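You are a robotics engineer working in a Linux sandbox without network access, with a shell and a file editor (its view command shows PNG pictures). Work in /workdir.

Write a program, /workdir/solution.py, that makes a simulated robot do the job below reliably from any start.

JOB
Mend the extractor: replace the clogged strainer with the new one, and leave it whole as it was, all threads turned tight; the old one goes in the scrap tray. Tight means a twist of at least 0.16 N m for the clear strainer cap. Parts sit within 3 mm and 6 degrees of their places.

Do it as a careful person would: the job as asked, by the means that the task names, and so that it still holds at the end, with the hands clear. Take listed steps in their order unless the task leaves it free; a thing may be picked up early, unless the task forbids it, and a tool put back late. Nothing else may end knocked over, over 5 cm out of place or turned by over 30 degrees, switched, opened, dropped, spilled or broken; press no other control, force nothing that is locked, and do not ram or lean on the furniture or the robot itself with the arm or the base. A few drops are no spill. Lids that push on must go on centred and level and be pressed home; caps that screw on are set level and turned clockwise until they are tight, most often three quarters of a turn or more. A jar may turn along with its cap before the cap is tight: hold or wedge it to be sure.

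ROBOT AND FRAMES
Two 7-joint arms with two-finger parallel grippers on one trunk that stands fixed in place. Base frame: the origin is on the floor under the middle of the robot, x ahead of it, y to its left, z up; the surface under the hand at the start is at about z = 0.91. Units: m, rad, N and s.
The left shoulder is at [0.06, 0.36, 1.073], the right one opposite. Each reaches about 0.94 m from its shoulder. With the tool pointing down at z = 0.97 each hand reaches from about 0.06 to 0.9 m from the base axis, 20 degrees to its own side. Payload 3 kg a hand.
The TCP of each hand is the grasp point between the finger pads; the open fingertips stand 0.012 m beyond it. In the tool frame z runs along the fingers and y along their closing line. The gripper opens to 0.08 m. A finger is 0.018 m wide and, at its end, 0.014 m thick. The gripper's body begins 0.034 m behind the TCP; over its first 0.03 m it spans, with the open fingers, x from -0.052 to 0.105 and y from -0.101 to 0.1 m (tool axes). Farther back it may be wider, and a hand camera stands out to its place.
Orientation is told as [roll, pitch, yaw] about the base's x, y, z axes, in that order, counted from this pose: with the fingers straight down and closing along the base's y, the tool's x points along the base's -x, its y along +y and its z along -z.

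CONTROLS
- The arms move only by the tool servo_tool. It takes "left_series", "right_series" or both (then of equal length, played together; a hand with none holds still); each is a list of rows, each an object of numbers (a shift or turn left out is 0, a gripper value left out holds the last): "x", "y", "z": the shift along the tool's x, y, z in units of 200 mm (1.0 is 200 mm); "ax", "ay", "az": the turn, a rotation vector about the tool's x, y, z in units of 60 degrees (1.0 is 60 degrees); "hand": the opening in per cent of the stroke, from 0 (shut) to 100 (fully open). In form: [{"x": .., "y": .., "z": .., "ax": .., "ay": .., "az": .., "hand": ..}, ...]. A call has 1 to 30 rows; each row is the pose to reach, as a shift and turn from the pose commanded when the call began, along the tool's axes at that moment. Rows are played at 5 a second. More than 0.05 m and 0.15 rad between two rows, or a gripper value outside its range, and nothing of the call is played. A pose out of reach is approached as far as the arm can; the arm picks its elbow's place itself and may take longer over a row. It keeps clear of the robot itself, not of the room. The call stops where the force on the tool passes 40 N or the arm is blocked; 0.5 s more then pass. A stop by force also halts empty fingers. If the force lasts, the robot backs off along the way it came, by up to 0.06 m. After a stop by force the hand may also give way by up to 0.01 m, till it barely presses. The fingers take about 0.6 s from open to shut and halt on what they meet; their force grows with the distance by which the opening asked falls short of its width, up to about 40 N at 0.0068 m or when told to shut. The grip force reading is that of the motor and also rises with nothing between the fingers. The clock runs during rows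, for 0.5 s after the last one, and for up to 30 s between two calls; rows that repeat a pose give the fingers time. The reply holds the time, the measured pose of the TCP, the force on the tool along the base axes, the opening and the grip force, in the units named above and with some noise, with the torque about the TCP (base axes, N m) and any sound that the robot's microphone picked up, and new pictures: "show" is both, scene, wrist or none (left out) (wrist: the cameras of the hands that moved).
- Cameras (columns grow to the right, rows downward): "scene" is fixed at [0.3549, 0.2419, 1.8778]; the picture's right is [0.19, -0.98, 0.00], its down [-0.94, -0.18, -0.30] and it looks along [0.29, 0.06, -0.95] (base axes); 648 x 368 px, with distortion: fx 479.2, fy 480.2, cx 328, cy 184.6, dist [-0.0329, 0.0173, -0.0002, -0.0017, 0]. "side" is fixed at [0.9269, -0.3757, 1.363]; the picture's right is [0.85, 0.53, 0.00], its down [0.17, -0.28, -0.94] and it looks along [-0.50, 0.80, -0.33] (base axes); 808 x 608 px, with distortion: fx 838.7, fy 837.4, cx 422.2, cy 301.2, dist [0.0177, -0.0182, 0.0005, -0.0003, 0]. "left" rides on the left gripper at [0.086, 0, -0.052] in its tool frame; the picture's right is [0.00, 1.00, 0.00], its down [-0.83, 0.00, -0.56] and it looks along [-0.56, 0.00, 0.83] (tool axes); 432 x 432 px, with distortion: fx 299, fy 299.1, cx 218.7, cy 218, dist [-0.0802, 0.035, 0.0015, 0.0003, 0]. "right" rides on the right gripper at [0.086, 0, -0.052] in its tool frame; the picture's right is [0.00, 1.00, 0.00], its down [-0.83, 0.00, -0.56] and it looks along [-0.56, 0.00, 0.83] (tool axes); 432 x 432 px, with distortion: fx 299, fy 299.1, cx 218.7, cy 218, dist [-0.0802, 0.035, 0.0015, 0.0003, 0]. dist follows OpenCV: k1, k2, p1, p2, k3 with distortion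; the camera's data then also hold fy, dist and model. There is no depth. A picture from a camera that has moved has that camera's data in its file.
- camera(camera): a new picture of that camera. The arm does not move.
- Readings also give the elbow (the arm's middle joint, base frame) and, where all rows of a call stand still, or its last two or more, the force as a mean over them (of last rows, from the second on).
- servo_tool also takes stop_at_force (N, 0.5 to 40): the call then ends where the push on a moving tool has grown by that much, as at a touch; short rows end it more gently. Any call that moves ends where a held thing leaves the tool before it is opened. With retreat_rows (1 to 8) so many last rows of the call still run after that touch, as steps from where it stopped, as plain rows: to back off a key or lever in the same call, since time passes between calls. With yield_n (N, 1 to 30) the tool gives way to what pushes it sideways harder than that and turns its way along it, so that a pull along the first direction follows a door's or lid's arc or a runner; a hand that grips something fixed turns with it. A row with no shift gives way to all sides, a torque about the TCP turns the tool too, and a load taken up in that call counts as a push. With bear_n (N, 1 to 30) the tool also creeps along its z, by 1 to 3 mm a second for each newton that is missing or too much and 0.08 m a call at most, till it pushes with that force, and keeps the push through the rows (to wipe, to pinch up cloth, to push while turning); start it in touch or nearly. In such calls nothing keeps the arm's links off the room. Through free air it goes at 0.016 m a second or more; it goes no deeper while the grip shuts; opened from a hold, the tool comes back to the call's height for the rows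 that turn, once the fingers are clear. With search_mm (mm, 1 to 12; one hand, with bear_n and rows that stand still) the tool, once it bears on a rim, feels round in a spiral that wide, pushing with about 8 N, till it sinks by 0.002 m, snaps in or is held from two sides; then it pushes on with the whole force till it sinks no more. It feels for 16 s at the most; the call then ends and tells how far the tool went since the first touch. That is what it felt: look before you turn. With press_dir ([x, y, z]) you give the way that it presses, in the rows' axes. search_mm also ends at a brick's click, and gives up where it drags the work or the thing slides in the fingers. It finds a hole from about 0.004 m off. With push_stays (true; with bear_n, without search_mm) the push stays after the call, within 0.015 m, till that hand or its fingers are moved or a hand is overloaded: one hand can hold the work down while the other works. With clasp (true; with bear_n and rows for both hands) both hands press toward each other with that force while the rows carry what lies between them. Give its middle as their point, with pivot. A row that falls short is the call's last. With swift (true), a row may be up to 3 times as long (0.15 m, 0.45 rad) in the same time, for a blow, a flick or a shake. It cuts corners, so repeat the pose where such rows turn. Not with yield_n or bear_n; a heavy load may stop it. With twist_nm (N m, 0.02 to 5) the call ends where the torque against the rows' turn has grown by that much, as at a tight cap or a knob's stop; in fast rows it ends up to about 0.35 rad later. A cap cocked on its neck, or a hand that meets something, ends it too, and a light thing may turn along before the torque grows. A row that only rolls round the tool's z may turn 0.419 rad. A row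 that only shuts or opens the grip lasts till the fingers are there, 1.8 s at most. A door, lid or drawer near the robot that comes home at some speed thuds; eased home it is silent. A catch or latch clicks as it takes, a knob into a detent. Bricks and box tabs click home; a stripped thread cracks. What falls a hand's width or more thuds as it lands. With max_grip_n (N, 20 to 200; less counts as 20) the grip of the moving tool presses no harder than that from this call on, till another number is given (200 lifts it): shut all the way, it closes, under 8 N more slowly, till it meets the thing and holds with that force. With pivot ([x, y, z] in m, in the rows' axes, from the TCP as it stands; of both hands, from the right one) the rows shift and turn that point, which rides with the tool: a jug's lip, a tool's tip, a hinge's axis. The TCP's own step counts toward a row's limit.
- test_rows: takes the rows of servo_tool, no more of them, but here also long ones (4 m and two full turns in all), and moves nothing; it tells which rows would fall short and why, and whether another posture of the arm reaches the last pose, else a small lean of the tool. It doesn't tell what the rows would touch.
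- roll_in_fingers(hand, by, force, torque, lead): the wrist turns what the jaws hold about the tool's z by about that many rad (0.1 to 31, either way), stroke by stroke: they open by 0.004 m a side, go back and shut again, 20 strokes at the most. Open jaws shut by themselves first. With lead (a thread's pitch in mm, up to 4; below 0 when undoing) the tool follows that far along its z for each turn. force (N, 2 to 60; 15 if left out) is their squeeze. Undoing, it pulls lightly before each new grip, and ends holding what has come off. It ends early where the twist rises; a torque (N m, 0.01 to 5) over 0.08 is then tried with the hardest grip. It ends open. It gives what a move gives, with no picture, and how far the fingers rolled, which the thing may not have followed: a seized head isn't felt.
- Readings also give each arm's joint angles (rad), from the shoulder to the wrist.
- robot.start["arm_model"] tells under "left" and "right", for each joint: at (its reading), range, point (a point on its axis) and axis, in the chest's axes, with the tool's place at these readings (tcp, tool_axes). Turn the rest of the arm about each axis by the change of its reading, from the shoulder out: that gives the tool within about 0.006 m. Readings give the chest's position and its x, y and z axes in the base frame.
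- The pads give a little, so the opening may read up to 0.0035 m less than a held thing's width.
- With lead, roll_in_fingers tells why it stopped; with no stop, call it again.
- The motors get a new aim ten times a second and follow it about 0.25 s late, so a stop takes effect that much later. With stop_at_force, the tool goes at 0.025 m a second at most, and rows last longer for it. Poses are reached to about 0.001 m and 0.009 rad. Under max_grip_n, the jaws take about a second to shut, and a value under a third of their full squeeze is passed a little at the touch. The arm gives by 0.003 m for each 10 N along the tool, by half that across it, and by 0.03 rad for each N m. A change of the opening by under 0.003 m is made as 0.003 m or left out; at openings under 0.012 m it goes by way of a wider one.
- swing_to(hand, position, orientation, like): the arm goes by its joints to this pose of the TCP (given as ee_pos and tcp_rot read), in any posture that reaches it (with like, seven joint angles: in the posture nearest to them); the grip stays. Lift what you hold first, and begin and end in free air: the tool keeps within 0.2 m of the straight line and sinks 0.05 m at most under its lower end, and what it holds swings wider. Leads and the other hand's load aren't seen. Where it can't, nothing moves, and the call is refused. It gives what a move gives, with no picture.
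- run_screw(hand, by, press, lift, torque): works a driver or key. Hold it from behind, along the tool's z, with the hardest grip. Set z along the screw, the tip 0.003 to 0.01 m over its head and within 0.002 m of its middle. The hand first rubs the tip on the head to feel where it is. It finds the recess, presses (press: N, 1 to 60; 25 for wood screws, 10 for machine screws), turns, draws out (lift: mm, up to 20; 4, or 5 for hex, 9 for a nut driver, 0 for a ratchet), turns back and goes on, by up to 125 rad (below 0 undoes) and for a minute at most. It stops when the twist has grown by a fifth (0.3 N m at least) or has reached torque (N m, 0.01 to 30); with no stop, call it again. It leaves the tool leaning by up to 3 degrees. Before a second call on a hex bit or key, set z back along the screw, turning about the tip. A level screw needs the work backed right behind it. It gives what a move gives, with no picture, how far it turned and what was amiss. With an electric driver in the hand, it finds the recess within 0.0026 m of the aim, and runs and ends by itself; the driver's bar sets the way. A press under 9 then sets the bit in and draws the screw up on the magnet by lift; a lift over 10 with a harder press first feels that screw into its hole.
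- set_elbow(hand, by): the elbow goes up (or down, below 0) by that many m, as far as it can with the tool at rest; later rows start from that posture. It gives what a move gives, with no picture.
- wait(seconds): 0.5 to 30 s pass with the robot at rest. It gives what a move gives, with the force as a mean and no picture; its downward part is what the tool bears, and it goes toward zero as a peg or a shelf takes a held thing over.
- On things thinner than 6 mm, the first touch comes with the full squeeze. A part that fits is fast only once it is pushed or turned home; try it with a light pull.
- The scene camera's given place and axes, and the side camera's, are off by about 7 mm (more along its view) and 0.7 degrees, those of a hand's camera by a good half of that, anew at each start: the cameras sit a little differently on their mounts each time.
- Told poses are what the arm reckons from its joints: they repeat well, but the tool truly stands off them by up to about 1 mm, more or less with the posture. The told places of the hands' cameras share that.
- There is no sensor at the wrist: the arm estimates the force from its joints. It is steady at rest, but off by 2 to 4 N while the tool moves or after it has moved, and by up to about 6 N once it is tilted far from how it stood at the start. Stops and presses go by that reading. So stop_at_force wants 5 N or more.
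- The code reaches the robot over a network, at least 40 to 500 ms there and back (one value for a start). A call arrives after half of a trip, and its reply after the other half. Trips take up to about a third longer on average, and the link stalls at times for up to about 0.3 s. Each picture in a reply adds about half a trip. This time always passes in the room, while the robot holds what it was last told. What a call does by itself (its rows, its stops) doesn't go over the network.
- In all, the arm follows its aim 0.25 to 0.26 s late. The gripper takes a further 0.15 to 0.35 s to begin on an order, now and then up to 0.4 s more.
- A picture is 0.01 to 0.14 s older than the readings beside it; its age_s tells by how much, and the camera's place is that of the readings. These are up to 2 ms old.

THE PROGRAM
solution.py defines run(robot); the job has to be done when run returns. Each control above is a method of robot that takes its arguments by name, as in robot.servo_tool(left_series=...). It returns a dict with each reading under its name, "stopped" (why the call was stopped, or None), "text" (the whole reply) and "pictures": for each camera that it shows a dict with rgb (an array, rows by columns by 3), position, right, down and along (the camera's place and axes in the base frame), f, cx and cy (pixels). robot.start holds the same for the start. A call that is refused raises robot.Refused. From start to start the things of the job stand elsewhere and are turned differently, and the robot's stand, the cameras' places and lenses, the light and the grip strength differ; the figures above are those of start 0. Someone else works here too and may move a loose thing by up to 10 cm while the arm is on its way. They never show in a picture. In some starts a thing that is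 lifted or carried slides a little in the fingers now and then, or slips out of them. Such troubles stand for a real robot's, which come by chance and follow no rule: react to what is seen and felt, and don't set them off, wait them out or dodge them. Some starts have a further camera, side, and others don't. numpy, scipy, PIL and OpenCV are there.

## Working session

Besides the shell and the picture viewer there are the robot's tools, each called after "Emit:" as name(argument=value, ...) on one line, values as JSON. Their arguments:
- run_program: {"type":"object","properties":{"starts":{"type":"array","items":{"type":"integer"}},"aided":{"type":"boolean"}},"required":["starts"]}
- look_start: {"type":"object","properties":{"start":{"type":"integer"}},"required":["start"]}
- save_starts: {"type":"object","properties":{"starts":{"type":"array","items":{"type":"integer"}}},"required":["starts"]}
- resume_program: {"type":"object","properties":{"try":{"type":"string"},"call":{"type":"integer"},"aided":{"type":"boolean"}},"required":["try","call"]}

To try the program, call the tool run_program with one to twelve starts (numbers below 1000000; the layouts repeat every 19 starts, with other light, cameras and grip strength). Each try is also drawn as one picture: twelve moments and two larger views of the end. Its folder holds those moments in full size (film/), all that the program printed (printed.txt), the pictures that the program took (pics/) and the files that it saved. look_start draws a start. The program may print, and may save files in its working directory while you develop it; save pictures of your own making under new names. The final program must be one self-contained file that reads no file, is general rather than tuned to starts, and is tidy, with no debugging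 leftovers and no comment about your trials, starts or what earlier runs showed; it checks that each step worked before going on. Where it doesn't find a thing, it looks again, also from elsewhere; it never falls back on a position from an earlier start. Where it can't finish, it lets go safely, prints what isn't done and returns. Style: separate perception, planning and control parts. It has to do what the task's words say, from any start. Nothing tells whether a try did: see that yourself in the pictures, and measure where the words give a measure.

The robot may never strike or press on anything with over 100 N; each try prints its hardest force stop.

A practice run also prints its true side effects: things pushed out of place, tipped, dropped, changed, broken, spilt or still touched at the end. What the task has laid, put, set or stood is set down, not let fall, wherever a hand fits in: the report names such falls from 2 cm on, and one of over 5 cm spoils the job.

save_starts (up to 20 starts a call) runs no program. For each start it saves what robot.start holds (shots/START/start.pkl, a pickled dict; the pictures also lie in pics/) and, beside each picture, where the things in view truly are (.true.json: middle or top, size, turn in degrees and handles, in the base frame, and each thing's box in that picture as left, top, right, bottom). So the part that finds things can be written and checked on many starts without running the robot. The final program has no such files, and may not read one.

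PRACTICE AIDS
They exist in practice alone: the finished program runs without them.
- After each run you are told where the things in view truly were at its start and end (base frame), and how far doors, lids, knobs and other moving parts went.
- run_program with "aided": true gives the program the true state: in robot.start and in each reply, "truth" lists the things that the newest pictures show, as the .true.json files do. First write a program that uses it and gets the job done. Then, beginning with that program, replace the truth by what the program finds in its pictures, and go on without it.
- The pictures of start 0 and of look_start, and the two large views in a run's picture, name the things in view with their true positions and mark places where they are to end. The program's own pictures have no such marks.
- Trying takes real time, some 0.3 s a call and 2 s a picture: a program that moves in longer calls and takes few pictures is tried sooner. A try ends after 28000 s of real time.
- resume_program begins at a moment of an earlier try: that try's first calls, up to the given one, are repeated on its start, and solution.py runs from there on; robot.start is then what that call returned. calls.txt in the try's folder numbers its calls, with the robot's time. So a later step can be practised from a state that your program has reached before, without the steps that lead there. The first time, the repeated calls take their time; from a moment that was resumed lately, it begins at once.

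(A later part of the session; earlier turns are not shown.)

```bash
cd /workdir; cat src/p3_scene.py src/p4_find.py src/p5_calibrate.py
```

```text
MIN_EXTRACTOR_SCORE = 0.35
MIN_TRAY_SCORE = 0.6


def channels(view):
    return cv2.split(cv2.GaussianBlur(view.rgb.astype(np.float32), (0, 0), 1.0))


def teal_mask(view):
    red, green, blue = channels(view)
    return ((green + blue > 2.9 * red + 10) & (blue > 0.85 * green) & (blue < 1.55 * green)).astype(np.float32)


def red_mask(view):
    red, green, blue = channels(view)
    return ((red > 1.75 * green + 5) & (red > 1.75 * blue + 5)).astype(np.float32)


def rectangle_border(half, step):
    along, across = span(half[0], step), span(half[1], step)
    return np.vstack([lattice(along, [-half[1], half[1]]), lattice([-half[0], half[0]], across)])


def extractor_pattern():
    """Groups of points that are teal (+) or not (-); of a point at several heights one must be not."""
    deck = lattice(np.arange(-0.036, 0.041, 0.0126), span(0.054, 0.012))
    deck = deck[np.linalg.norm(deck, axis=1) > 0.031]
    flange = 0.021 * heading(np.arange(0, 6.2, 0.4))[:, :2]
    lid = lattice(span(0.028, 0.028), span(0.042, 0.021)) + [TANK_MIDDLE, 0]
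    around = rectangle_border(BODY_HALF + 0.006, 0.015) + [BODY_MIDDLE, 0]
    beside_tank = lattice(TANK_MIDDLE + span(0.03, 0.01), [-0.058, 0.058])
    return ((1.0, deck, [DECK]), (0.4, beside_tank, [DECK - 0.006]), (-0.35, flange, [DECK + 0.008]),
            (-0.3, lid, [TANK_TOP]), (-0.6, around, [0.005, DECK]))


def tray_pattern():
    rim = np.vstack([rectangle_border(TRAY_HALF - 0.005, 0.012), lattice(span(0.03, 0.03), span(0.025, 0.025))])
    return (1.0, rim, [TRAY_RIM]), (-1.0, rectangle_border(TRAY_HALF + 0.004, 0.012), [0.0, TRAY_RIM])


def match_pattern(view, mask, pattern, poses, counter):
    """Scores rows of x, y, yaw by how well the pattern's points agree with the mask."""
    score = np.zeros(len(poses))
    c, s = np.cos(poses[:, 2:]), np.sin(poses[:, 2:])
    for weight, points, heights in pattern:
        xy = np.stack([poses[:, :1] + c * points[:, 0] - s * points[:, 1],
                       poses[:, 1:2] + s * points[:, 0] + c * points[:, 1]], -1)
        values = []
        for height in heights:
            pixels = view.project(at_height(xy, counter + height))
            values.append(np.where(view.shows(pixels), sample(mask, pixels), 0.5))
        score += weight * np.min(values, 0).mean(1)
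    return score


def find_footprint(view, mask, pattern, counter, height, turn):
    """The best match of a pattern near the mask's biggest patches: (score, Footprint or None)."""
    count, labels, stats, middles = cv2.connectedComponentsWithStats(
        cv2.morphologyEx(mask.astype(np.uint8), cv2.MORPH_CLOSE, np.ones((7, 7))))
    mask = cv2.GaussianBlur(mask, (0, 0), 1.5)
    best = (0.0, None)
    for label in 1 + np.argsort(-stats[1:, cv2.CC_STAT_AREA])[:3]:
        middle = view.on_level(middles[label], counter + height)[0]
        area = stats[label, cv2.CC_STAT_AREA] * (np.linalg.norm(middle - view.position) / view.focal[0]) ** 2
        if not 0.0015 < area < 0.06 or middle[0] < 0.1 or np.linalg.norm(middle[:2]) > 1.3:
            continue
        poses = lattice(span(0.08, 0.01), span(0.08, 0.01), np.arange(0, turn, 0.2)) + [*middle[:2], 0]
        for step in (0.004, 0.0015, None):
            scores = match_pattern(view, mask, pattern, poses, counter)
            pose = poses[scores.argmax()]
            if step:
                poses = pose + lattice(span(3 * step, step), span(3 * step, step), span(54 * step, 18 * step))
        if scores.max() > best[0]:
            best = (scores.max(), Footprint(pose[:2], pose[2]))
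    return best


def find_extractor(view, counter):
    """The extractor's footprint, or None. One view may mistake the side on which the tank stands."""
    score, found = find_footprint(view, teal_mask(view), extractor_pattern(), counter, 0.055, 2 * np.pi)
    return found if score > MIN_EXTRACTOR_SCORE else None


def turn_extractor(views, neck, counter):
    """The footprint round a known neck that agrees best with all the views."""
    poses = lattice(neck[:1], neck[1:], np.arange(0, 2 * np.pi, 0.01))
    scores = sum(match_pattern(view, cv2.GaussianBlur(teal_mask(view), (0, 0), 3), extractor_pattern(), poses, counter)
                 for view in views)
    return Footprint(neck, poses[scores.argmax(), 2])


def find_tray(view, counter):
    score, found = find_footprint(view, red_mask(view), tray_pattern(), counter, 0.015, np.pi)
    return found if score > MIN_TRAY_SCORE else None


def counter_mask(view):
    """The biggest smooth grey patch in the picture."""
    gx, gy = gradients(view, 2.0)
    red, green, blue = (np.log(channel + 5) for channel in channels(view))
    grey = (np.abs(red - green - 0.05) < 0.2) & (np.abs(green - blue - 0.04) < 0.2)
    smooth = (grey & ((gx * gx + gy * gy).sum(-1) < 0.085 ** 2)).astype(np.uint8)
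    count, labels, stats, _ = cv2.connectedComponentsWithStats(cv2.erode(smooth, np.ones((5, 5))), connectivity=4)
    if count < 2:
        return smooth
    patch = labels == 1 + stats[1:, cv2.CC_STAT_AREA].argmax()
    return cv2.dilate(patch.astype(np.uint8), np.ones((5, 5)))


def bare_counter(views, around, counter):
    """Points of the counter that the overviews show bare, and the bare radius round each."""
    step = 0.004
    offsets = span(0.45, step)
    points = at_height(lattice(offsets, offsets) + around, counter)
    bare = np.zeros(len(points), bool)
    for view in views:
        pixels = view.project(points)
        bare |= view.shows(pixels) & (sample(counter_mask(view).astype(np.float32), pixels) > 0.5)
    specks, count = ndimage.label(~bare.reshape(len(offsets), -1))
    bare = (np.bincount(specks.ravel()) < 8)[specks] | (specks == 0)
    room = ndimage.distance_transform_edt(bare).ravel() * step
    return points[room > 0, :2], room[room > 0]
MIN_PART_SCORE = 0.4
MIN_HELD_SCORE = 0.3
LEVEL_FREEDOM = np.array([0.003, 0.003, 0.0002, 0.001, 0.001, 0.1])
HELD_FREEDOM = np.array([0.002, 0.0003, 0.002, 0.005, 0.06, 0.005])
FULL_FREEDOM = np.array([0.003, 0.003, 0.003, 0.1, 0.1, 0.1])


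@dataclass
class Sighting:
    score: float
    placement: Placement

    @property
    def likely(self):
        return self.score > MIN_PART_SCORE


def head_tint(view, part, placement):
    """The colour ratios of the part's head, on the side that faces the camera."""
    toward = view.position - placement.centre
    front = unit(toward - (toward @ placement.axis) * placement.axis)
    angles, heights = lattice(span(0.6, 0.15), part.height / 2 - 0.005 + span(0.002, 0.001)).T[..., None]
    radial = np.cos(angles) * front + np.sin(angles) * np.cross(placement.axis, front)
    pixels = view.project(placement.centre + heights * placement.axis + 0.9 * part.radius * radial)
    return -np.diff(np.log(np.median(sample(view.rgb, pixels), axis=0) + 5))


def sighting_at(views, part, centre, axis):
    placement = Placement(centre, axis)
    if part.tint and all(np.abs(head_tint(view, part, placement) - part.tint).max() > 0.19 for view in views):
        return Sighting(0.0, placement)
    return Sighting(score_poses(views, part, centre[None], axis[None], n=FINE)[0], placement)


def fit_part(views, part, centres, axes, freedom, frame=np.eye(3)):
    """Refines the best of the given poses. `freedom` tells how far it may shift and turn in the frame's axes."""
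    best = score_poses(views, part, centres, axes, blur=2.0).argmax()

    def pose_of(x):
        return centres[best] + frame @ x[:3], Rotation.from_rotvec(frame @ x[3:]).apply(axes[best])

    return sighting_at(views, part, *refine_pose(views, part, pose_of, freedom))


def fit_near(views, part, placement, reach=0.012, rise=0.0):
    """A part near a placement, whose height is known to within `rise`."""
    centres = placement.centre + lattice(span(reach, 0.002), span(reach, 0.002), span(rise, 0.003))
    return fit_part(views, part, centres, np.tile(placement.axis, (len(centres), 1)),
                    LEVEL_FREEDOM + [0, 0, rise, 0, 0, 0])


def fit_freely(views, part, placement):
    """A part near a placement that may have settled at another height or tilt. It takes several views."""
    shifts = lattice(span(0.004, 0.002), span(0.004, 0.002), span(0.012, 0.003))
    return fit_part(views, part, placement.centre + shifts, np.tile(placement.axis, (len(shifts), 1)), FULL_FREEDOM)


def fit_held(view, part, pose, hold):
    """A part between the fingers. It counts as slid or swivelled only where that fits clearly better."""
    def best_of(slides):
        placements = [Hold(hold.x + x, hold.z + z, hold.lean + lean).placement(pose) for x, z, lean in slides]
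        return fit_part([view], part, np.array([p.centre for p in placements]),
                        np.array([p.axis for p in placements]), HELD_FREEDOM, pose.axes)

    kept = best_of([(0, 0, 0)])
    slid = best_of(lattice(span(0.012, 0.0015), span(0.012, 0.0015), span(0.4, 0.05)))
    return slid if slid.score > kept.score + 0.06 else kept


def busy_places(views, part, scene, xy):
    """Those of the places that some view shows and that no view shows as plain."""
    shown, plain = np.zeros(len(xy), bool), np.zeros(len(xy), bool)
    centres = at_height(xy, scene.level(xy) + 0.02)
    for view in views:
        gx, gy = gradients(view, 2.0)
        to_edge = ndimage.distance_transform_edt((gx * gx + gy * gy).sum(-1) < 0.1 ** 2).astype(np.float32)
        pixels = view.project(centres)
        metres = sample(to_edge, pixels) / view.focal[0] * np.linalg.norm(centres - view.position, axis=1)
        shown |= view.shows(pixels)
        plain |= view.shows(pixels) & (metres > part.radius + 0.006)
    return xy[shown & ~plain]


def resting_poses(part, scene, xy, upright):
    """The poses in which a part can rest at these places, or only the upright ones."""
    axes = UP[None] if upright else np.vstack([UP, -UP, heading(np.arange(16) * np.pi / 8)])
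    axes, xy = np.tile(axes, (len(xy), 1)), np.repeat(xy, len(axes), 0)
    return at_height(xy, scene.level(xy) + part.rest_height(np.arccos(axes[:, 2]))), axes


def leaning_poses(part, scene, xy):
    """Random poses of a part that is propped on the neck, the extractor's body or the tray."""
    random = np.random.default_rng(0)
    beside = np.array([scene.level(xy + offset) for offset in lattice(span(0.025, 0.025), span(0.025, 0.025))])
    xy = xy[(beside > scene.counter).any(0)]
    xy = np.repeat(xy, min(120, 50000 // max(len(xy), 1)), 0)
    axes = unit(random.normal(size=(len(xy), 3)) + 0.8 * UP)
    heights = scene.level(xy) + part.rest_height(np.arccos(axes[:, 2])) + random.uniform(0, 0.028, len(xy))
    return at_height(xy, heights), axes


def distinct_best(scores, centres, axes, count):
    """The numbers of the best poses that differ from one another."""
    left, chosen = np.argsort(-scores)[:3000], []
    while len(left) and len(chosen) < count:
        chosen.append(left[0])
        left = left[(np.linalg.norm(centres[left] - centres[left[0]], axis=1) > 0.012)
                    | (axes[left] @ axes[left[0]] < 0.85)]
    return chosen


def best_sightings(views, part, centres, axes, freedom):
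    """Narrows many rough poses down to a few fitted ones."""
    if not len(centres):
        return []
    random = np.random.default_rng(0)
    chosen = distinct_best(score_poses(views, part, centres, axes, blur=2.5), centres, axes, 40)
    centres, axes = centres[chosen], axes[chosen]
    for blur, scale in ((2.5, 1.0), (2.0, 0.7), (1.5, 0.4), (1.0, 0.25)):
        steps = random.normal(size=(len(centres), 60, 6)) * freedom * scale
        steps[:, 0] = 0
        tried = centres[:, None] + steps[..., :3], unit(axes[:, None] + np.cross(steps[..., 3:], axes[:, None]))
        scores = score_poses(views, part, *(values.reshape(-1, 3) for values in tried), blur).reshape(len(centres), -1)
        centres, axes = (values[np.arange(len(scores)), scores.argmax(1)] for values in tried)
    return [fit_part(views, part, centres[[i]], axes[[i]], freedom)
            for i in distinct_best(scores.max(1), centres, axes, 8)]


def search_part(views, part, scene, around, reach, upright=False):
    """Likely sightings of a part within reach of a place, the best first. Leaning takes several views to tell."""
    xy = busy_places(views, part, scene, lattice(span(reach, 0.004), span(reach, 0.004)) + around[:2])
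    sightings = best_sightings(views, part, *resting_poses(part, scene, xy, upright), LEVEL_FREEDOM)
    if len(views) > 1 and not upright:
        leaning = best_sightings(views, part, *leaning_poses(part, scene, xy), FULL_FREEDOM)
        sightings += [replace(sighting, score=sighting.score - 0.04) for sighting in leaning]
    return sorted((sighting for sighting in sightings if sighting.likely), key=lambda sighting: -sighting.score)


def hold_differs(part, hold, other):
    """Whether two holds differ by more than one picture can be wrong."""
    foot_shift = other.x - hold.x - (other.lean - hold.lean) * part.height / 2
    return abs(foot_shift) > 0.0013 or abs(other.z - hold.z) > 0.0025 or abs(other.lean - hold.lean) > 0.05
def deck_features(view, around, level):
    """SIFT features of the picture as laid flat on a level: pixels, descriptors and directions."""
    step, half = 0.0006, 0.2
    offsets = span(half, step)
    pixels = view.project(at_height(np.stack(np.meshgrid(offsets, offsets), -1) + around, level))
    keys, descriptors = cv2.SIFT_create(contrastThreshold=0.015).detectAndCompute(
        cv2.cvtColor(sample(view.rgb, pixels), cv2.COLOR_RGB2GRAY),
        cv2.erode(view.shows(pixels).astype(np.uint8), np.ones((15, 15))))
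    small = [i for i, key in enumerate(keys) if key.size < 14]
    if len(small) < 2:
        return None
    xy = around + offsets[0] + (np.array([keys[i].pt for i in small]) - 0.25) * step
    return view.project(at_height(xy, level)), descriptors[small], np.array([keys[i].angle for i in small])


def matched_rays(views, around, level):
    """Rows of two view numbers and the two rays, in camera axes, to one and the same feature."""
    features = {i: found for i, view in enumerate(views) if (found := deck_features(view, around, level))}
    rays = {i: views[i].rays(found[0]) @ views[i].axes for i, found in features.items()}
    rows = []
    for i, j in combinations(features, 2):
        for best, second in cv2.BFMatcher().knnMatch(features[i][1], features[j][1], k=2):
            turn = (features[i][2][best.queryIdx] - features[j][2][best.trainIdx] + 180) % 360 - 180
            if best.distance < 0.75 * second.distance and abs(turn) < 20:
                rows.append([i, j, *rays[i][best.queryIdx], *rays[j][best.trainIdx]])
    return np.unique(np.reshape(rows, (-1, 8)), axis=0)


def ray_gaps(views, matches):
    """By how many pixels each pair of matched rays miss each other."""
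    first, second = matches[:, 0].astype(int), matches[:, 1].astype(int)
    axes, positions = np.array([view.axes for view in views]), np.array([view.position for view in views])
    a = np.einsum("nij,nj->ni", axes[first], matches[:, 2:5])
    b = np.einsum("nij,nj->ni", axes[second], matches[:, 5:8])
    baseline, normal = positions[second] - positions[first], np.cross(a, b)
    squared = (normal * normal).sum(1) + 1e-12
    ranges = [(np.cross(baseline, ray) * normal).sum(1) / squared for ray in (a, b)]
    return (baseline * normal).sum(1) / np.sqrt(squared) / (np.hypot(*ranges) + 1e-6) * views[0].focal[0]


def calibrate_mount(views, around, counter):
    """The hand camera's mounting error and the closed cap's place, from views all round the cap.

    Matched rays have to meet, and the cap's outline, whose size is known, has to fit in every view."""
    matches = matched_rays(views, around, counter + DECK)
    sigmas = np.repeat([0.004, 0.008], 3)

    def mount_misfit(x):
        for view in views:
            view.correct(x * sigmas)
        return np.r_[ray_gaps(views, matches), 0.3 * x]

    def whole_misfit(x):
        return np.r_[mount_misfit(x[:6]), edge_gaps(views, edges, CLOSED, centre + 0.003 * x[6:], UP)]

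    x = np.zeros(9)
    for scale in (4, 1, 0.4):
        x[:6] = least_squares(mount_misfit, x[:6], loss="cauchy", f_scale=scale).x
    mount_misfit(x[:6])
    guess = Placement(at_height(around, counter + DECK + CLOSED.height / 2), UP)
    centre = fit_near(views, CLOSED, guess, reach=0.028, rise=0.006).placement.centre
    for reach in (5, 3, 2):
        edges = [measure_edges(view, CLOSED, centre + 0.003 * x[6:], UP, reach) for view in views]
        x = least_squares(whole_misfit, x, loss="cauchy", f_scale=0.5).x
        mount_misfit(x[:6])
    return x[:6] * sigmas, sighting_at(views, CLOSED, centre + 0.003 * x[6:], UP)
```

```bash
cd /workdir; cat src/p6_plan.py src/p7_arm.py
```

```text
# ---------------------------------------------------------------------------------------------------------
# Planning
# ---------------------------------------------------------------------------------------------------------

SHOULDER = np.array([0.06, 0.36, 1.073])
ARM_LENGTH = 0.70            # shoulder to wrist
CAMERA_PLACE = np.array([0.086, 0.0, -0.052])
CAMERA_LOOK = np.array([-0.56, 0.0, 0.83])
YAWS = np.arange(-3.2, 1.91, 0.1)
EASY_YAW = 0.2
MAX_PITCH = 1.25
GRIP_DEPTH = 0.011           # of the TCP under a part's end
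APPROACH = 0.034             # the last stretch of a descent, which is made by touch
TRAVEL_HEIGHT = 0.07         # of the fingers or their load over the counter
ROOMY, TIGHT = 0.022, 0.002  # clearances
CALIBRATION_POSES = (Pose(np.array([0.0, 0.0, 0.22]), -1.3), Pose(np.array([-0.01, -0.01, 0.19]), -0.6),
                     Pose(np.array([-0.03, -0.05, 0.25]), 0.0, -0.15, 0.3), Pose(np.array([0.02, 0.0, 0.21]), 0.0, 0.35),
                     Pose(np.array([0.0, -0.01, 0.24]), 0.9), Pose(np.array([0.0, 0.0, 0.22]), 1.84),
                     Pose(np.array([0.0, 0.0, 0.175]), 1.3))          # from the counter under the neck
OVERVIEWS = ((-0.06, -0.13, 0.0, 0.2), (0.02, -0.22, 0.0, 0.1), (-0.09, 0.03, 1.2, 0.2), (0.17, 0.0, 0.8, -0.1),
             (-0.03, -0.42, -0.6, 0.1), (0.2, -0.25, 0.0, -0.1))          # aim from the neck, yaw, pitch
SCOUTING_POSES = (Pose(np.array([0.40, 0.33, 1.25]), 0.2, 0.1), Pose(np.array([0.28, 0.33, 1.27]), 0.3, 0.35),
                  Pose(np.array([0.50, 0.25, 1.22]), 0.6), Pose(np.array([0.40, 0.10, 1.25])))
RIGHT_HAND_ASIDE = Pose(np.array([0.38, -0.25, 1.25]))


def opening_for(part):
    return 2 * part.radius + 0.024


def hand_points(opening):
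    """Points on the gripper's body, camera and fingers, in the tool's frame."""
    palm = lattice(span(0.033, 0.0165), span(0.102, 0.0146), [-0.034, -0.1])
    camera = lattice(np.linspace(-0.054, 0.107, 12), span(0.025, 0.025), [-0.036, -0.08])
    finger = np.vstack([lattice(span(0.009, 0.009), [0, 0.007, 0.014], [0.012, -0.008]),
                        lattice([-0.011, 0.011], [0.008, 0.028], [-0.025])]) + [0, opening / 2, 0]
    return np.vstack([palm, camera, finger, finger * [1, -1, 1]])


def load_points(part, hold):
    """Points round both ends of a held part, in the tool's frame."""
    axis, across = np.array([[np.sin(hold.lean), 0, -np.cos(hold.lean)], [np.cos(hold.lean), 0, np.sin(hold.lean)]])
    angles, ends = lattice(np.arange(8) * np.pi / 4, [-0.5, 0.5]).T[..., None]
    rim = np.cos(angles) * across + np.sin(angles) * [0, 1, 0]
    return [hold.x, 0, hold.z] + ends * part.height * axis + part.radius * rim


def wrist_place(pose):
    """The wrist's joint stands behind the tool and off its axis, toward the shoulder."""
    along = pose.axes[:, 2]
    behind = pose.position - 0.21 * along
    inward = unit((SHOULDER - behind) * [1, 1, 0])
    return behind + 0.088 * unit(inward - (inward @ along) * (along - UP) / (1 - along[2]))


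def within_reach(pose):
    return np.linalg.norm(wrist_place(pose) - SHOULDER) < ARM_LENGTH


def obstacles(scene, without):
    """Boxes as footprint, half sizes and top."""
    def box(frame, middle, half, height):
        return Footprint(frame.to_base(middle), frame.yaw), np.array(half), scene.counter + height

    if scene.extractor:
        yield box(scene.extractor, [BODY_MIDDLE, 0], BODY_HALF, DECK)
        yield box(scene.extractor, [TANK_MIDDLE, 0], TANK_HALF, TANK_TOP)
        yield box(scene.extractor, [0, 0], [0.022, 0.022], NECK_TOP)
    if scene.tray:
        yield box(scene.tray, [0, 0], TRAY_HALF, TRAY_FLOOR)
        for side in (1, -1):
            yield box(scene.tray, [side * (TRAY_HALF[0] - 0.003), 0], [0.003, TRAY_HALF[1]], TRAY_RIM)
            yield box(scene.tray, [0, side * (TRAY_HALF[1] - 0.003)], [TRAY_HALF[0], 0.003], TRAY_RIM)
    for part, placement in scene.parts.items():
        if part not in without:
            half = [part.rest_height(placement.tilt + np.pi / 2), part.radius]
            yield (Footprint(placement.centre[:2], placement.azimuth), np.array(half),
                   placement.centre[2] + part.rest_height(placement.tilt))


def gaps(scene, points, without=(), vertical=2.0):
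    """How far points keep from everything. Heights are known best, so they count `vertical` times."""
    nearest = np.minimum(vertical * (points[..., 2] - scene.counter), scene.wall - points[..., 1])
    for footprint, half, top in obstacles(scene, without):
        beyond = np.concatenate([np.abs(footprint.to_local(points[..., :2])) - half,
                                 vertical * (points[..., 2:] - top)], -1)
        nearest = np.minimum(nearest, np.linalg.norm(np.maximum(beyond, 0), axis=-1) + np.minimum(beyond.max(-1), 0))
    return nearest


def clearances(scene, poses, points, without=()):
    """For each pose, how far the tool's points and the wrist keep from everything."""
    tool = gaps(scene, np.array([pose.to_base(points) for pose in poses]), without).min(1)
    wrist = gaps(scene, np.array([wrist_place(pose) for pose in poses]), without, 1.0) - 0.065
    return np.minimum(tool, wrist)


def ranked(scene, poses, costs, points, without=()):
    """The clear poses within reach that differ from one another, the cheapest and roomiest first."""
    usable = [i for i, pose in enumerate(poses) if within_reach(pose) and within_reach(pose.shifted(0.08 * UP))]
    if not usable:
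        return []
    room = clearances(scene, [poses[i] for i in usable], points, without)
    chosen = []
    for k in np.argsort(np.array(costs)[usable] + 2 * np.maximum(0.008 - room, 0) - np.minimum(room, ROOMY)):
        pose = poses[usable[k]]
        if room[k] > TIGHT and all(abs(pose.yaw - other.yaw) + abs(pose.pitch - other.pitch) > 0.29 for other in chosen):
            chosen.append(pose)
    return chosen


def between(start, goal, step, turn):
    """Even steps from one pose to another, without the first."""
    angle = np.linalg.norm([goal.yaw - start.yaw, goal.pitch - start.pitch, goal.roll - start.roll])
    count = int(max(1, np.ceil(np.linalg.norm(goal.position - start.position) / step), np.ceil(angle / turn)))
    return [start.toward(goal, (i + 1) / count) for i in range(count)]


def through(corners, step=0.03, turn=0.11):
    return [pose for start, goal in zip(corners, corners[1:]) for pose in between(start, goal, step, turn)]


def orbit(pose, xy, angle, turn):
    """Poses that follow the cap's thread about a vertical axis; a positive angle undoes it."""
    count = int(np.ceil(abs(angle) / turn))
    return [replace(pose, yaw=pose.yaw + done, position=at_height(Footprint(xy, done).to_base(pose.position[:2] - xy),
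                                                                  pose.position[2] + THREAD_LEAD * done))
            for done in angle * np.arange(1, count + 1) / count]


def route(scene, start, goal, points):
    """Corners of a way up, across and down, as low as is roomy and, if need be, bent away from the wall."""
    lowest = min(replace(pose, position=np.zeros(3)).to_base(points)[:, 2].min() for pose in (start, goal))
    floor = max(start.position[2], goal.position[2], scene.counter + TRAVEL_HEIGHT - lowest)
    best, best_room = None, -np.inf
    for rise, dodge in sorted(lattice(np.arange(0, 0.15, 0.01), [0, 0.05, 0.11]).tolist(), key=sum):
        first, last = start.at_level(floor + rise), goal.at_level(floor + rise)
        across = [first, last]
        if dodge:
            across[1:1] = [pose.shifted([0, -dodge, 0]) for pose in (first, last)]
        room = clearances(scene, [first] + through(across, 0.012, 0.15), points).min()
        if room > best_room + 0.001:
            best, best_room = across, room
        if room >= ROOMY:
            break
    return [start] + best + [goal]


def viewpoint(target, distance, yaw, pitch):
    """The pose from which the hand's camera looks at a target."""
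    pose = Pose(np.zeros(3), yaw, pitch)
    return pose.shifted(target - pose.to_base(CAMERA_PLACE + distance * CAMERA_LOOK))


def overview_poses(scene):
    """Clear poses within reach that together show the counter round the extractor."""
    poses = []
    for x, y, yaw, pitch in OVERVIEWS:
        target = at_height(scene.extractor.xy + [x, y], scene.counter)
        options = [viewpoint(target, distance, yaw, pitch) for distance in (0.42, 0.37, 0.32)]
        poses += [pose for pose, room in zip(options, clearances(scene, options, hand_points(0.08)))
                  if room > ROOMY and within_reach(pose)][:1]
    return poses


def viewpoints_round(scene, target):
    """Three clear poses that look at a target from different sides."""
    poses = [viewpoint(target, distance, yaw, pitch)
             for distance, yaw, pitch in lattice([0.2, 0.26, 0.34], np.arange(-1.8, 1.81, 0.3), [0.2, 0, -0.25, -0.5])]
    room = clearances(scene, poses, hand_points(0.08))
    poses = [pose for pose, gap in zip(poses, room) if gap > ROOMY and within_reach(pose)]
    chosen = []

    def merit(pose):
        eye = pose.to_base(CAMERA_PLACE) - target
        apart = min([angle_between(unit(eye), unit(other.to_base(CAMERA_PLACE) - target)) for other in chosen] + [0.8])
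        return apart - 2 * np.linalg.norm(eye) - 0.3 * abs(pose.pitch) - 0.02 * abs(pose.yaw - EASY_YAW)

    while poses and len(chosen) < 3:
        chosen.append(max(poses, key=merit))
    return sorted(chosen, key=lambda pose: pose.yaw)


def stances(part):
    """Tilts in which a part can be set down, each with its cost; a slightly tilted one rocks back upright."""
    rocking = 0.4 * np.arctan2(part.radius, part.height / 2)
    price = 0.0 if part is OLD else 0.3
    return ((0.0, 0.0), (rocking, 0.03), (-rocking, 0.03), (np.pi / 2, price), (-np.pi / 2, price), (np.pi, 2 * price))


def settled(scene, part, placement):
    """How a part comes to rest that is let go like this."""
    if abs(placement.axis[2]) > 0.7:
        axis = np.sign(placement.axis[2]) * UP
        xy = (placement.centre - placement.axis * axis[2] * part.height / 2)[:2]
    else:
        axis, xy = heading(placement.azimuth), placement.centre[:2]
    return Placement(at_height(xy, scene.level(xy) + part.rest_height(np.arccos(axis[2]))), axis)


def set_down_cost(part, hold):
    """The cost of the best stance that this hold allows on a bare counter."""
    costs = [1.0]
    for tilt, cost in stances(part):
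        pose = hold.pose_for(part.rest_height(tilt) * UP, 0.0, tilt)
        if abs(pose.pitch) < MAX_PITCH and pose.to_base(hand_points(opening_for(part)))[:, 2].min() > 0.004:
            costs.append(cost + 0.02 * abs(pose.pitch))
    return min(costs)


def grasps(scene, part, opening):
    """Poses that take a part by its wall, near its upper end, and allow it to be stood up as far as may be."""
    placement = scene.parts[part]
    end = 1 if placement.tilt < 2.2 else -1
    point = placement.centre + end * (part.height / 2 - GRIP_DEPTH) * placement.axis
    if np.sin(placement.tilt) < 0.12:
        families = [YAWS]
    else:
        yaws = placement.azimuth + np.pi * np.arange(-2, 2)
        families = [[yaw] for yaw in yaws if YAWS[0] <= yaw <= YAWS[-1]]
        point = point + 0.004 * np.sin(placement.tilt) * UP
    poses, costs = [], []
    for yaws in families:
        for pitch in span(1.2, 0.1):
            cost = set_down_cost(part, Hold.of(placement, Pose(point, yaws[0], pitch))) + 0.03 * abs(pitch)
            poses += [Pose(point, yaw, pitch) for yaw in yaws]
            costs += [cost + 0.002 * abs(yaw - EASY_YAW) for yaw in yaws]
    return ranked(scene, poses, costs, hand_points(opening), without=[part])


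def set_down_poses(scene, part, hold, spots):
    """Poses that leave a held part at rest on one of the spots; lying, it is turned to be easily taken again."""
    poses, costs = [], []
    for (rank, xy), (tilt, cost) in product(enumerate(spots), stances(part)):
        centre = at_height(xy, scene.level(xy) + part.rest_height(tilt))
        pitch = wrapped(hold.lean + tilt)
        if abs(pitch) < MAX_PITCH:
            poses += [hold.pose_for(centre, yaw, tilt) for yaw in YAWS]
            costs += list(cost + 0.003 * rank + 0.03 * abs(pitch) + 0.002 * abs(YAWS - (1.5 if tilt > 1 else EASY_YAW)))
    return ranked(scene, poses, costs, hand_points(opening_for(part)))


def free_spots(scene, part):
    """Bare places near the extractor where a part can be put aside, the best first."""
    xy, bare = scene.bare
    room = np.minimum(bare, gaps(scene, at_height(xy, scene.counter + 0.02), vertical=10.0))
    for other in scene.parts.values():
        room = np.minimum(room, np.linalg.norm(xy - other.centre[:2], axis=1) - 0.03)
    room = np.where(scene.in_tray(xy), 0, room)
    stretch = np.linalg.norm(xy - SHOULDER[:2], axis=1)
    costs = (np.linalg.norm(xy - scene.extractor.xy, axis=1) - 6 * np.minimum(room, 0.07)
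             + 3 * np.maximum(stretch - 0.68, 0))
    left, spots = [i for i in np.argsort(costs) if room[i] > part.radius + 0.012], []
    while len(left) and len(spots) < 8:
        spots.append(xy[left[0]])
        left = np.array(left)[np.linalg.norm(xy[left] - spots[-1], axis=1) > 0.05]
    return spots
# ---------------------------------------------------------------------------------------------------------
# Control
# ---------------------------------------------------------------------------------------------------------

class Setback(Exception):
    """Something went wrong that is worth another try."""


class Arm:
    """One arm, moved by poses in the base frame."""

    def __init__(self, robot, side):
        self.robot, self.side = robot, side
        self.readings = robot.start
        self.mount_error = None

    def reading(self, name):
        return np.array(self.readings[f"{self.side}_{name}"], float)

    @property
    def pose(self):
        roll, pitch, yaw = self.reading("tcp_rot")
        return Pose(self.reading("ee_pos"), yaw - 2 * np.pi if yaw > 2.5 else yaw, pitch, roll)

    @property
    def opening(self):
        return float(self.reading("gripper_width"))

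    def series(self, poses, opening=None):
        here, rows = self.pose, []
        for pose in poses:
            shift = (pose.position - here.position) @ here.axes / 0.2
            turn = Rotation.from_matrix(here.axes.T @ pose.axes).as_rotvec() / (np.pi / 3)
            rows.append(dict(zip(("x", "y", "z", "ax", "ay", "az"), np.r_[shift, turn].tolist())))
            if opening is not None:
                rows[-1]["hand"] = 100 * opening / 0.08
        return {f"{self.side}_series": rows}

    def play(self, poses, opening=None, **options):
        """Plays poses as rows. Gives why the arm stopped early, or None."""
        count = int(np.ceil(len(poses) / 26))
        for rows in np.array_split(np.arange(len(poses)), count):
            if rows[0] and np.linalg.norm(poses[rows[0] - 1].position - self.pose.position) > 0.015:
                return "the way is out of reach"
            try:
                self.readings = self.robot.servo_tool(**self.series([poses[i] for i in rows], opening), **options)
            except self.robot.Refused as refusal:
                return str(refusal)
            if self.readings["stopped"]:
                return self.readings["stopped"]
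        return None

    def move(self, corners, opening=None, **options):
        """Goes through poses in free air."""
        stopped = self.play(through([self.pose, *corners]) + [corners[-1]], opening, **options)
        if stopped:
            raise Setback(f"the arm stopped: {stopped}")

    def settle(self, goal):
        """Takes up what a move to the goal has left over."""
        for _ in range(2):
            if not self.is_at(goal, 0.0003, 0.004):
                self.move([goal])
        if not self.is_at(goal, 0.003, 0.04):
            raise Setback("a pose is out of reach")

    def is_at(self, goal, distance, angle):
        here = self.pose
        return (np.linalg.norm(goal.position - here.position) < distance
                and Rotation.from_matrix(here.axes.T @ goal.axes).magnitude() < angle)

    def feel_toward(self, goal, force=6):
        """Goes slowly toward the goal. Tells whether something was met on the way."""
        return bool(self.play(between(self.pose, goal, 0.002, 0.02), stop_at_force=force))

    def reaches(self, corners):
        try:
            reply = self.robot.test_rows(**self.series(through([self.pose, *corners], 0.2, 0.6)))
        except self.robot.Refused:
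            return False
        return "every row is in reach" in reply["text"]

    def set_fingers(self, opening, **options):
        self.play([self.pose] * 3, opening, **options)

    def wait(self, seconds):
        self.readings = self.robot.wait(seconds=seconds)

    def look(self):
        picture = self.robot.camera(camera=self.side)["pictures"][self.side]
        return hand_view(picture, self.mount_error, self.pose, self.opening)
```

```bash
cd /workdir; cat src/p8_hand.py src/p9_job.py
```

```text
STROKE = (-1.2, 1.5)         # the yaws between which the cap is turned
THREAD_START = 0.008         # of the cap over its seat, where the thread begins
TIGHT_TWIST = 0.55           # as read; the reading is off by up to 0.15 N m


class Hand:
    """Moves the gripper through the scene, takes hold of parts, sets them down and turns the cap."""

    def __init__(self, arm, scene):
        self.arm, self.scene = arm, scene
        self.part = self.hold = None

    @property
    def load(self):
        return self.hold.placement(self.arm.pose)

    @property
    def holds_straight(self):
        return abs(self.hold.lean) < 0.15 and abs(self.hold.x) < 0.008

    @property
    def on_thread(self):
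        return (self.part is CAP and self.scene.off_neck(self.load) < 0.005 and self.load.tilt < 0.12
                and self.foot_height < NECK_TOP + 0.002)

    @property
    def foot_height(self):
        return self.load.centre[2] - self.part.height / 2 - self.scene.counter

    def route_to(self, goal, opening=None):
        points = hand_points(opening or self.arm.opening)
        if self.part:
            points = np.vstack([points, load_points(self.part, self.hold)])
        return route(self.scene, self.arm.pose, goal, points)

    def travel(self, goal, opening=None):
        self.arm.move(self.route_to(goal, opening), opening)

    def first_reached(self, poses):
        return next((pose for pose in poses[:14]
                     if self.arm.reaches(self.route_to(pose.shifted(APPROACH * UP)) + [pose])), None)

    def close_on(self, part):
        self.arm.set_fingers(0.0, max_grip_n=part.grip_force)
        self.arm.set_fingers(0.0)
        if abs(self.arm.opening - 2 * part.radius) > 0.005:
            self.arm.set_fingers(opening_for(part))
            raise Setback(f"the fingers did not close on the {part.name}")

    def grip(self, part):
        self.close_on(part)
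        self.part, self.hold = part, Hold.of(self.scene.parts.pop(part), self.arm.pose)

    def release(self):
        """Lets go of a part that rests on something, and rises clear of it."""
        part, placement = self.part, self.load
        self.arm.set_fingers(opening_for(part))
        self.scene.parts[part] = placement
        self.part = self.hold = None
        self.arm.move([self.arm.pose.shifted(0.055 * UP)])

    def check_grip(self):
        if self.part and self.arm.opening < self.part.radius:
            part = self.part
            self.scene.last_seen[part] = self.load.centre
            self.part = self.hold = None
            self.arm.set_fingers(opening_for(part))
            raise Setback(f"the {part.name} has slipped out of the fingers")

    def check_hold(self):
        """Looks whether the part is still in the fingers, and whether it has slid. Gives the view."""
        view, pose = self.arm.look(), self.arm.pose
        sighting = fit_held(view, self.part, pose, self.hold)
        if sighting.score < MIN_HELD_SCORE:
            self.arm.wait(1.0)
        elif hold_differs(self.part, self.hold, Hold.of(sighting.placement, pose)):
            self.hold = Hold.of(sighting.placement, pose)
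        self.check_grip()
        return view

    def lift(self):
        start = self.arm.pose
        if self.arm.feel_toward(start.shifted(0.012 * UP), force=14):
            self.arm.play([self.arm.pose.at_level(start.position[2])])
            raise Setback(f"the {self.part.name} did not come free")
        self.arm.move(between(self.arm.pose, start.shifted(APPROACH * UP), 0.012, 0.1))
        self.check_grip()

    def lower(self, goal):
        """Brings the load down to where the goal puts it. Gives how far over that place it came to rest."""
        centre, tilt = self.hold.placement(goal).centre, goal.pitch - self.hold.lean
        self.travel(goal.shifted(APPROACH * UP))
        self.check_hold()
        goal = self.hold.pose_for(centre, goal.yaw, tilt)
        self.arm.settle(goal.shifted(APPROACH * UP))
        for _ in range(2):
            self.arm.feel_toward(goal.shifted(-0.012 * UP))
            self.check_grip()
            if self.load.centre[2] - centre[2] < 0.004:
                break
        return self.load.centre[2] - centre[2]

    def feel_for_opening(self):
        self.arm.play([self.arm.pose] * 5, bear_n=4, search_mm=4)
        self.check_grip()

    def turn_cap(self, angle, turn, **options):
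        return self.arm.play(orbit(self.arm.pose, self.load.centre[:2], angle, turn), **options)

    def regrip_cap(self, xy, yaw):
        """Opens a little, turns back round the cap and takes it anew, straight and centred."""
        centre = at_height(xy, self.load.centre[2])
        self.arm.set_fingers(2 * CAP.radius + 0.016)
        self.hold = Hold(0.0, CAP.height / 2 - GRIP_DEPTH, 0.0)
        goal = self.hold.pose_for(centre, yaw)
        self.arm.move([goal])
        self.arm.settle(goal)
        self.close_on(CAP)

    def cap_is_free(self):
        """Pulls lightly: the hand follows a free cap, and is held back by one that is on its thread."""
        start = self.arm.pose
        self.arm.play([start.shifted(0.003 * UP)] * 2)
        if self.arm.pose.position[2] - start.position[2] > 0.0022:
            return True
        self.arm.play([self.arm.pose.shifted(-0.003 * UP)])
        return False

    def unscrew(self):
        xy = self.load.centre[:2]
        for _ in range(10):
            if self.cap_is_free():
                return
            self.regrip_cap(xy, STROKE[0])
            if self.turn_cap(STROKE[1] - STROKE[0], 0.11):
                raise Setback("the cap does not turn")
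        raise Setback("the cap does not come off")

    def start_thread(self):
        self.turn_cap(STROKE[0] - self.arm.pose.yaw, 0.11, bear_n=5)
        if self.foot_height > CAP_SEAT + THREAD_START + 0.003:
            raise Setback("the cap has not found its thread")

    def tighten(self):
        self.regrip_cap(self.scene.extractor.xy, STROKE[1])
        for _ in range(14):
            if self.arm.pose.yaw < STROKE[0] + 0.3:
                self.regrip_cap(self.scene.extractor.xy, STROKE[1])
            if self.turn_cap(STROKE[0] - self.arm.pose.yaw, 0.04, twist_nm=0.35) and self.nip_up():
                return
        raise Setback("the cap does not get tight")

    def nip_up(self):
        """Turns on in tiny steps. The cap is tight if the twist rises high, or stays well up."""
        twists = []
        for _ in range(22):
            self.turn_cap(-0.015, 0.015)
            twists.append(self.arm.reading("ft_torque")[2])
            if twists[-1] > TIGHT_TWIST:
                return True
        return min(twists[-15:]) > 0.35

    def recover(self):
        """After a setback: notes a loss, and lets go of a cap that may be on its thread."""
        self.arm.wait(1.5)
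        self.check_grip()
        if self.on_thread:
            self.release()
# ---------------------------------------------------------------------------------------------------------
# The job
# ---------------------------------------------------------------------------------------------------------

class Scout:
    """Takes pictures and keeps the scene up to date."""

    def __init__(self, robot, hand):
        self.robot, self.hand, self.arm, self.scene = robot, hand, hand.arm, hand.scene

    def look_from(self, pose):
        self.hand.travel(pose, None if self.hand.part else 0.08)
        return self.arm.look()

    def look_round(self, target):
        return [self.look_from(pose) for pose in viewpoints_round(self.scene, target)]

    def overviews(self):
        return (self.look_from(pose) for pose in overview_poses(self.scene))

    def scene_view(self):
        return View(self.robot.camera(camera="scene")["pictures"]["scene"])

    def spot_extractor(self):
        """Finds the extractor roughly, first from afar and then from nearer."""
        views = chain([self.scene_view()], (self.look_from(pose) for pose in SCOUTING_POSES))
        found = next(filter(None, (find_extractor(view, self.scene.counter) for view in views)), None)
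        if found:
            self.scene.wall = found.xy[1] + WALL_DISTANCE
            view = self.look_from(viewpoint(at_height(found.xy, self.scene.counter + DECK), 0.27, 0.0, 0.15))
            found = find_extractor(view, self.scene.counter)
        if not found:
            raise Setback("the extractor was not found")
        return found.xy

    def survey(self):
        """Calibrates the hand's camera on the closed extractor, and finds the things of the job."""
        scene = self.scene
        neck = self.spot_extractor()
        views = [self.look_from(pose.shifted(at_height(neck, scene.counter))) for pose in CALIBRATION_POSES]
        mount_error, closed = calibrate_mount(views, neck, scene.counter)
        if closed.score < 0.65:
            raise Setback("the cap was not seen well enough")
        self.arm.mount_error = mount_error
        neck, scene.counter = closed.placement.centre[:2], closed.placement.centre[2] - CLOSED.height / 2 - DECK
        scene.extractor, scene.wall = turn_extractor(views, neck, scene.counter), neck[1] + WALL_DISTANCE
        scene.parts = {CAP: scene.on_neck(CAP, CAP_SEAT), OLD: scene.on_neck(OLD, DECK)}
        views = list(islice(self.overviews(), 2))
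        scene.bare = bare_counter(views, neck, scene.counter)
        self.locate_tray(views[0])
        for view in views:
            sightings = search_part([view], NEW, scene, neck, 0.42, upright=True)
            if sightings and sightings[0].score > 0.65:
                scene.parts[NEW] = sightings[0].placement
                return
        self.find(NEW)

    def locate_tray(self, first_view):
        """Finds the tray, in this view if it shows it. Gives how far it is from where it was thought to be."""
        views = chain([first_view], self.overviews())
        found = next(filter(None, (find_tray(view, self.scene.counter) for view in views)), None)
        if not found:
            raise Setback("the scrap tray was not found")
        before, self.scene.tray = self.scene.tray or found, found
        return np.linalg.norm(found.xy - before.xy)

    def locate_extractor(self):
        for view in self.overviews():
            found = find_extractor(view, self.scene.counter)
            if found:
                self.scene.move_extractor(found)
                flange = self.scene.on_neck(FLANGE, DECK)
                views = self.look_round(flange.centre)
                sighting = fit_near(views, FLANGE, flange, reach=0.024) if views else None
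                if sighting and sighting.likely:
                    self.scene.move_extractor(turn_extractor(views, sighting.placement.centre[:2], self.scene.counter))
                    return
        raise Setback("the extractor was not found")

    def check_neck(self, view):
        """Measures the neck's place anew. A held cap hides much of it, so then small changes don't count."""
        sighting = fit_near([view], FLANGE, self.scene.on_neck(FLANGE, DECK))
        if not sighting.likely:
            self.locate_extractor()
            raise Setback("the extractor was not where it had been")
        if self.hand.part is not CAP or self.scene.off_neck(sighting.placement) > 0.0035:
            self.scene.move_extractor(replace(self.scene.extractor, xy=sighting.placement.centre[:2]))

    def confirm(self, part, view):
        """Checks that a part is where it is thought to be. Gives the small shift that was found."""
        expected = self.scene.parts[part]
        sighting = fit_near([view], part, expected)
        if not sighting.likely:
            self.scene.lose_track(part)
            raise Setback(f"the {part.name} is not where it was")
        self.scene.parts[part] = sighting.placement
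        return sighting.placement.centre - expected.centre

    def inspect(self, part, around):
        """Looks for a part near a place from three sides. Tells whether it is there."""
        for _ in range(2):
            views = self.look_round(at_height(around[:2], self.scene.level(around[:2]) + part.radius))
            sightings = search_part(views, part, self.scene, around, 0.11)
            if not sightings:
                return False
            placement = sightings[0].placement
            if np.linalg.norm(placement.centre[:2] - around[:2]) < 0.05:
                self.scene.parts[part] = placement
                return True
            around = placement.centre
        return False

    def find(self, part):
        """Looks for a part where it was last seen, then wherever an overview suggests it."""
        scene, tried = self.scene, []
        for view in self.overviews():
            extractor = find_extractor(view, scene.counter) if not tried else None
            if extractor and np.linalg.norm(extractor.xy - scene.extractor.xy) > 0.015:
                self.locate_extractor()
            scene.tray = find_tray(view, scene.counter) or scene.tray
            for lead in self.leads(part, view):
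                if all(np.linalg.norm(lead[:2] - other[:2]) > 0.04 for other in tried):
                    tried.append(lead)
                    if self.inspect(part, lead):
                        return
        raise Setback(f"the {part.name} was not found")

    def leads(self, part, view):
        if part in self.scene.last_seen:
            yield self.scene.last_seen.pop(part)
        for sighting in search_part([view], part, self.scene, self.scene.extractor.xy - [0, 0.15], 0.42)[:3]:
            yield sighting.placement.centre


class Job:
    """The steps of the repair. Each can be begun again after a setback."""

    def __init__(self, robot):
        self.scene, self.arm, self.other_arm = Scene(), Arm(robot, "left"), Arm(robot, "right")
        self.hand = Hand(self.arm, self.scene)
        self.scout = Scout(robot, self.hand)

    def reach_round(self, part):
        """Brings the open fingers round a part, looking on the way whether it is still there."""
        for opening in (opening_for(part), 2 * part.radius + 0.01):
            goal = self.hand.first_reached(grasps(self.scene, part, opening))
            if goal:
                break
        else:
            self.scene.lose_track(part)
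            raise Setback(f"the fingers can't get round the {part.name}")
        for height in (0.075, APPROACH):
            self.hand.travel(goal.shifted(height * UP), opening)
            goal = goal.shifted(self.scout.confirm(part, self.arm.look()))
        self.arm.settle(goal.shifted(APPROACH * UP))
        if self.arm.feel_toward(goal, force=8):
            self.scene.lose_track(part)
            raise Setback(f"something is in the way at the {part.name}")
        self.arm.settle(goal)
        expected = self.scene.parts[part]
        if np.linalg.norm(self.scout.confirm(part, self.arm.look())) > 0.006:
            raise Setback(f"the {part.name} has moved")
        self.scene.parts[part] = expected

    def take(self, part):
        if self.hand.part is part:
            return
        if part not in self.scene.parts:
            self.scout.find(part)
        self.reach_round(part)
        self.hand.grip(part)
        if self.hand.on_thread:
            self.hand.unscrew()
        self.hand.lift()

    def set_down(self, spots):
        """Sets the held part down on one of the spots. Gives a view of it."""
        part = self.hand.part
        goal = self.hand.first_reached(set_down_poses(self.scene, part, self.hand.hold, spots))
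        if not goal:
            raise Setback(f"there is no room to set the {part.name} down")
        if self.hand.lower(goal) > 0.007:
            xy, room = self.scene.bare
            self.scene.bare = xy, np.minimum(room, np.linalg.norm(xy - self.hand.load.centre[:2], axis=1) - 0.03)
            raise Setback(f"something is under the {part.name}")
        self.hand.release()
        self.scene.parts[part] = settled(self.scene, part, self.scene.parts[part])
        view = self.arm.look()
        self.scout.confirm(part, view)
        return view

    def put_aside(self):
        self.set_down(free_spots(self.scene, self.hand.part))

    def bring_over_neck(self, part, foot, yaw):
        """Takes a part and holds it over the neck. Gives the pose that puts its foot at that height there."""
        self.take(part)
        for _ in range(2):
            if not self.hand.holds_straight:
                self.put_aside()
                self.scene.lose_track(part)
                raise Setback(f"the {part.name} has to be taken anew")
            self.hand.travel(self.hand.hold.pose_for(self.scene.on_neck(part, foot + 0.06).centre, yaw))
            self.scout.check_neck(self.hand.check_hold())
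            if self.hand.holds_straight:
                return self.hand.hold.pose_for(self.scene.on_neck(part, foot).centre, yaw)

    def take_cap_off(self):
        self.take(CAP)
        self.put_aside()

    def discard_old_strainer(self):
        self.take(OLD)
        for _ in range(3):
            over_tray = at_height(self.scene.tray.xy, self.scene.counter + 0.13)
            self.hand.travel(replace(self.arm.pose, position=over_tray + 0.04 * UP, pitch=0.0, roll=0.0))
            if self.scout.locate_tray(self.hand.check_hold()) < 0.02:
                break
        self.scout.locate_tray(self.set_down([self.scene.tray.xy]))
        if not self.scene.in_tray(self.scene.parts[OLD].centre[:2]):
            raise Setback("the clogged strainer is not in the tray")

    def insert_new_strainer(self):
        if self.hand.lower(self.bring_over_neck(NEW, DECK, EASY_YAW)) > 0.004:
            self.hand.feel_for_opening()
            self.arm.feel_toward(self.arm.pose.shifted((DECK - 0.005 - self.hand.foot_height) * UP))
        if self.hand.foot_height > DECK + 0.005:
            raise Setback("the new strainer did not go into the neck")
        self.hand.release()
        view = self.arm.look()
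        self.scout.check_neck(view)
        self.scene.parts[NEW] = self.scene.on_neck(NEW, DECK)
        if np.linalg.norm(self.scout.confirm(NEW, view)) > 0.003:
            raise Setback("the new strainer is not seated")

    def screw_cap_on(self):
        if self.hand.lower(self.bring_over_neck(CAP, CAP_SEAT + THREAD_START, STROKE[1])) > 0.004:
            self.hand.feel_for_opening()
        self.hand.start_thread()
        self.hand.tighten()
        self.hand.release()
        seated = self.scene.on_neck(CAP, CAP_SEAT)
        sighting = fit_freely(self.scout.look_round(seated.centre), CAP, seated)
        if not sighting.likely or sighting.placement.centre[2] - seated.centre[2] > 0.002 or sighting.placement.tilt > 0.1:
            raise Setback("the cap is not down on its seat")

    def prepare(self):
        self.other_arm.move([RIGHT_HAND_ASIDE])
        self.scout.survey()

    def withdraw(self):
        if self.hand.part:
            self.put_aside()
        self.arm.move([self.arm.pose.at_level(max(self.arm.pose.position[2], self.scene.counter + 0.22))])

    def persist(self, step, tries):
        """Tells whether the step could be done."""
        for attempt in range(tries):
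            try:
                if attempt:
                    self.hand.recover()
                step()
                return True
            except Setback as setback:
                print(f"Setback: {setback}.")
        return False

    def run(self):
        steps = [("finding the things", self.prepare, 3), ("taking the cap off", self.take_cap_off, 10),
                 ("putting the clogged strainer in the tray", self.discard_old_strainer, 10),
                 ("putting the new strainer in", self.insert_new_strainer, 12),
                 ("screwing the cap on", self.screw_cap_on, 12)]
        while steps and self.persist(*steps[0][1:]):
            steps.pop(0)
        self.persist(self.withdraw, 4)
        print("Not done: " + "; ".join(step[0] for step in steps) + "." if steps else "The extractor is mended.")


def run(robot):
    Job(robot).run()
```

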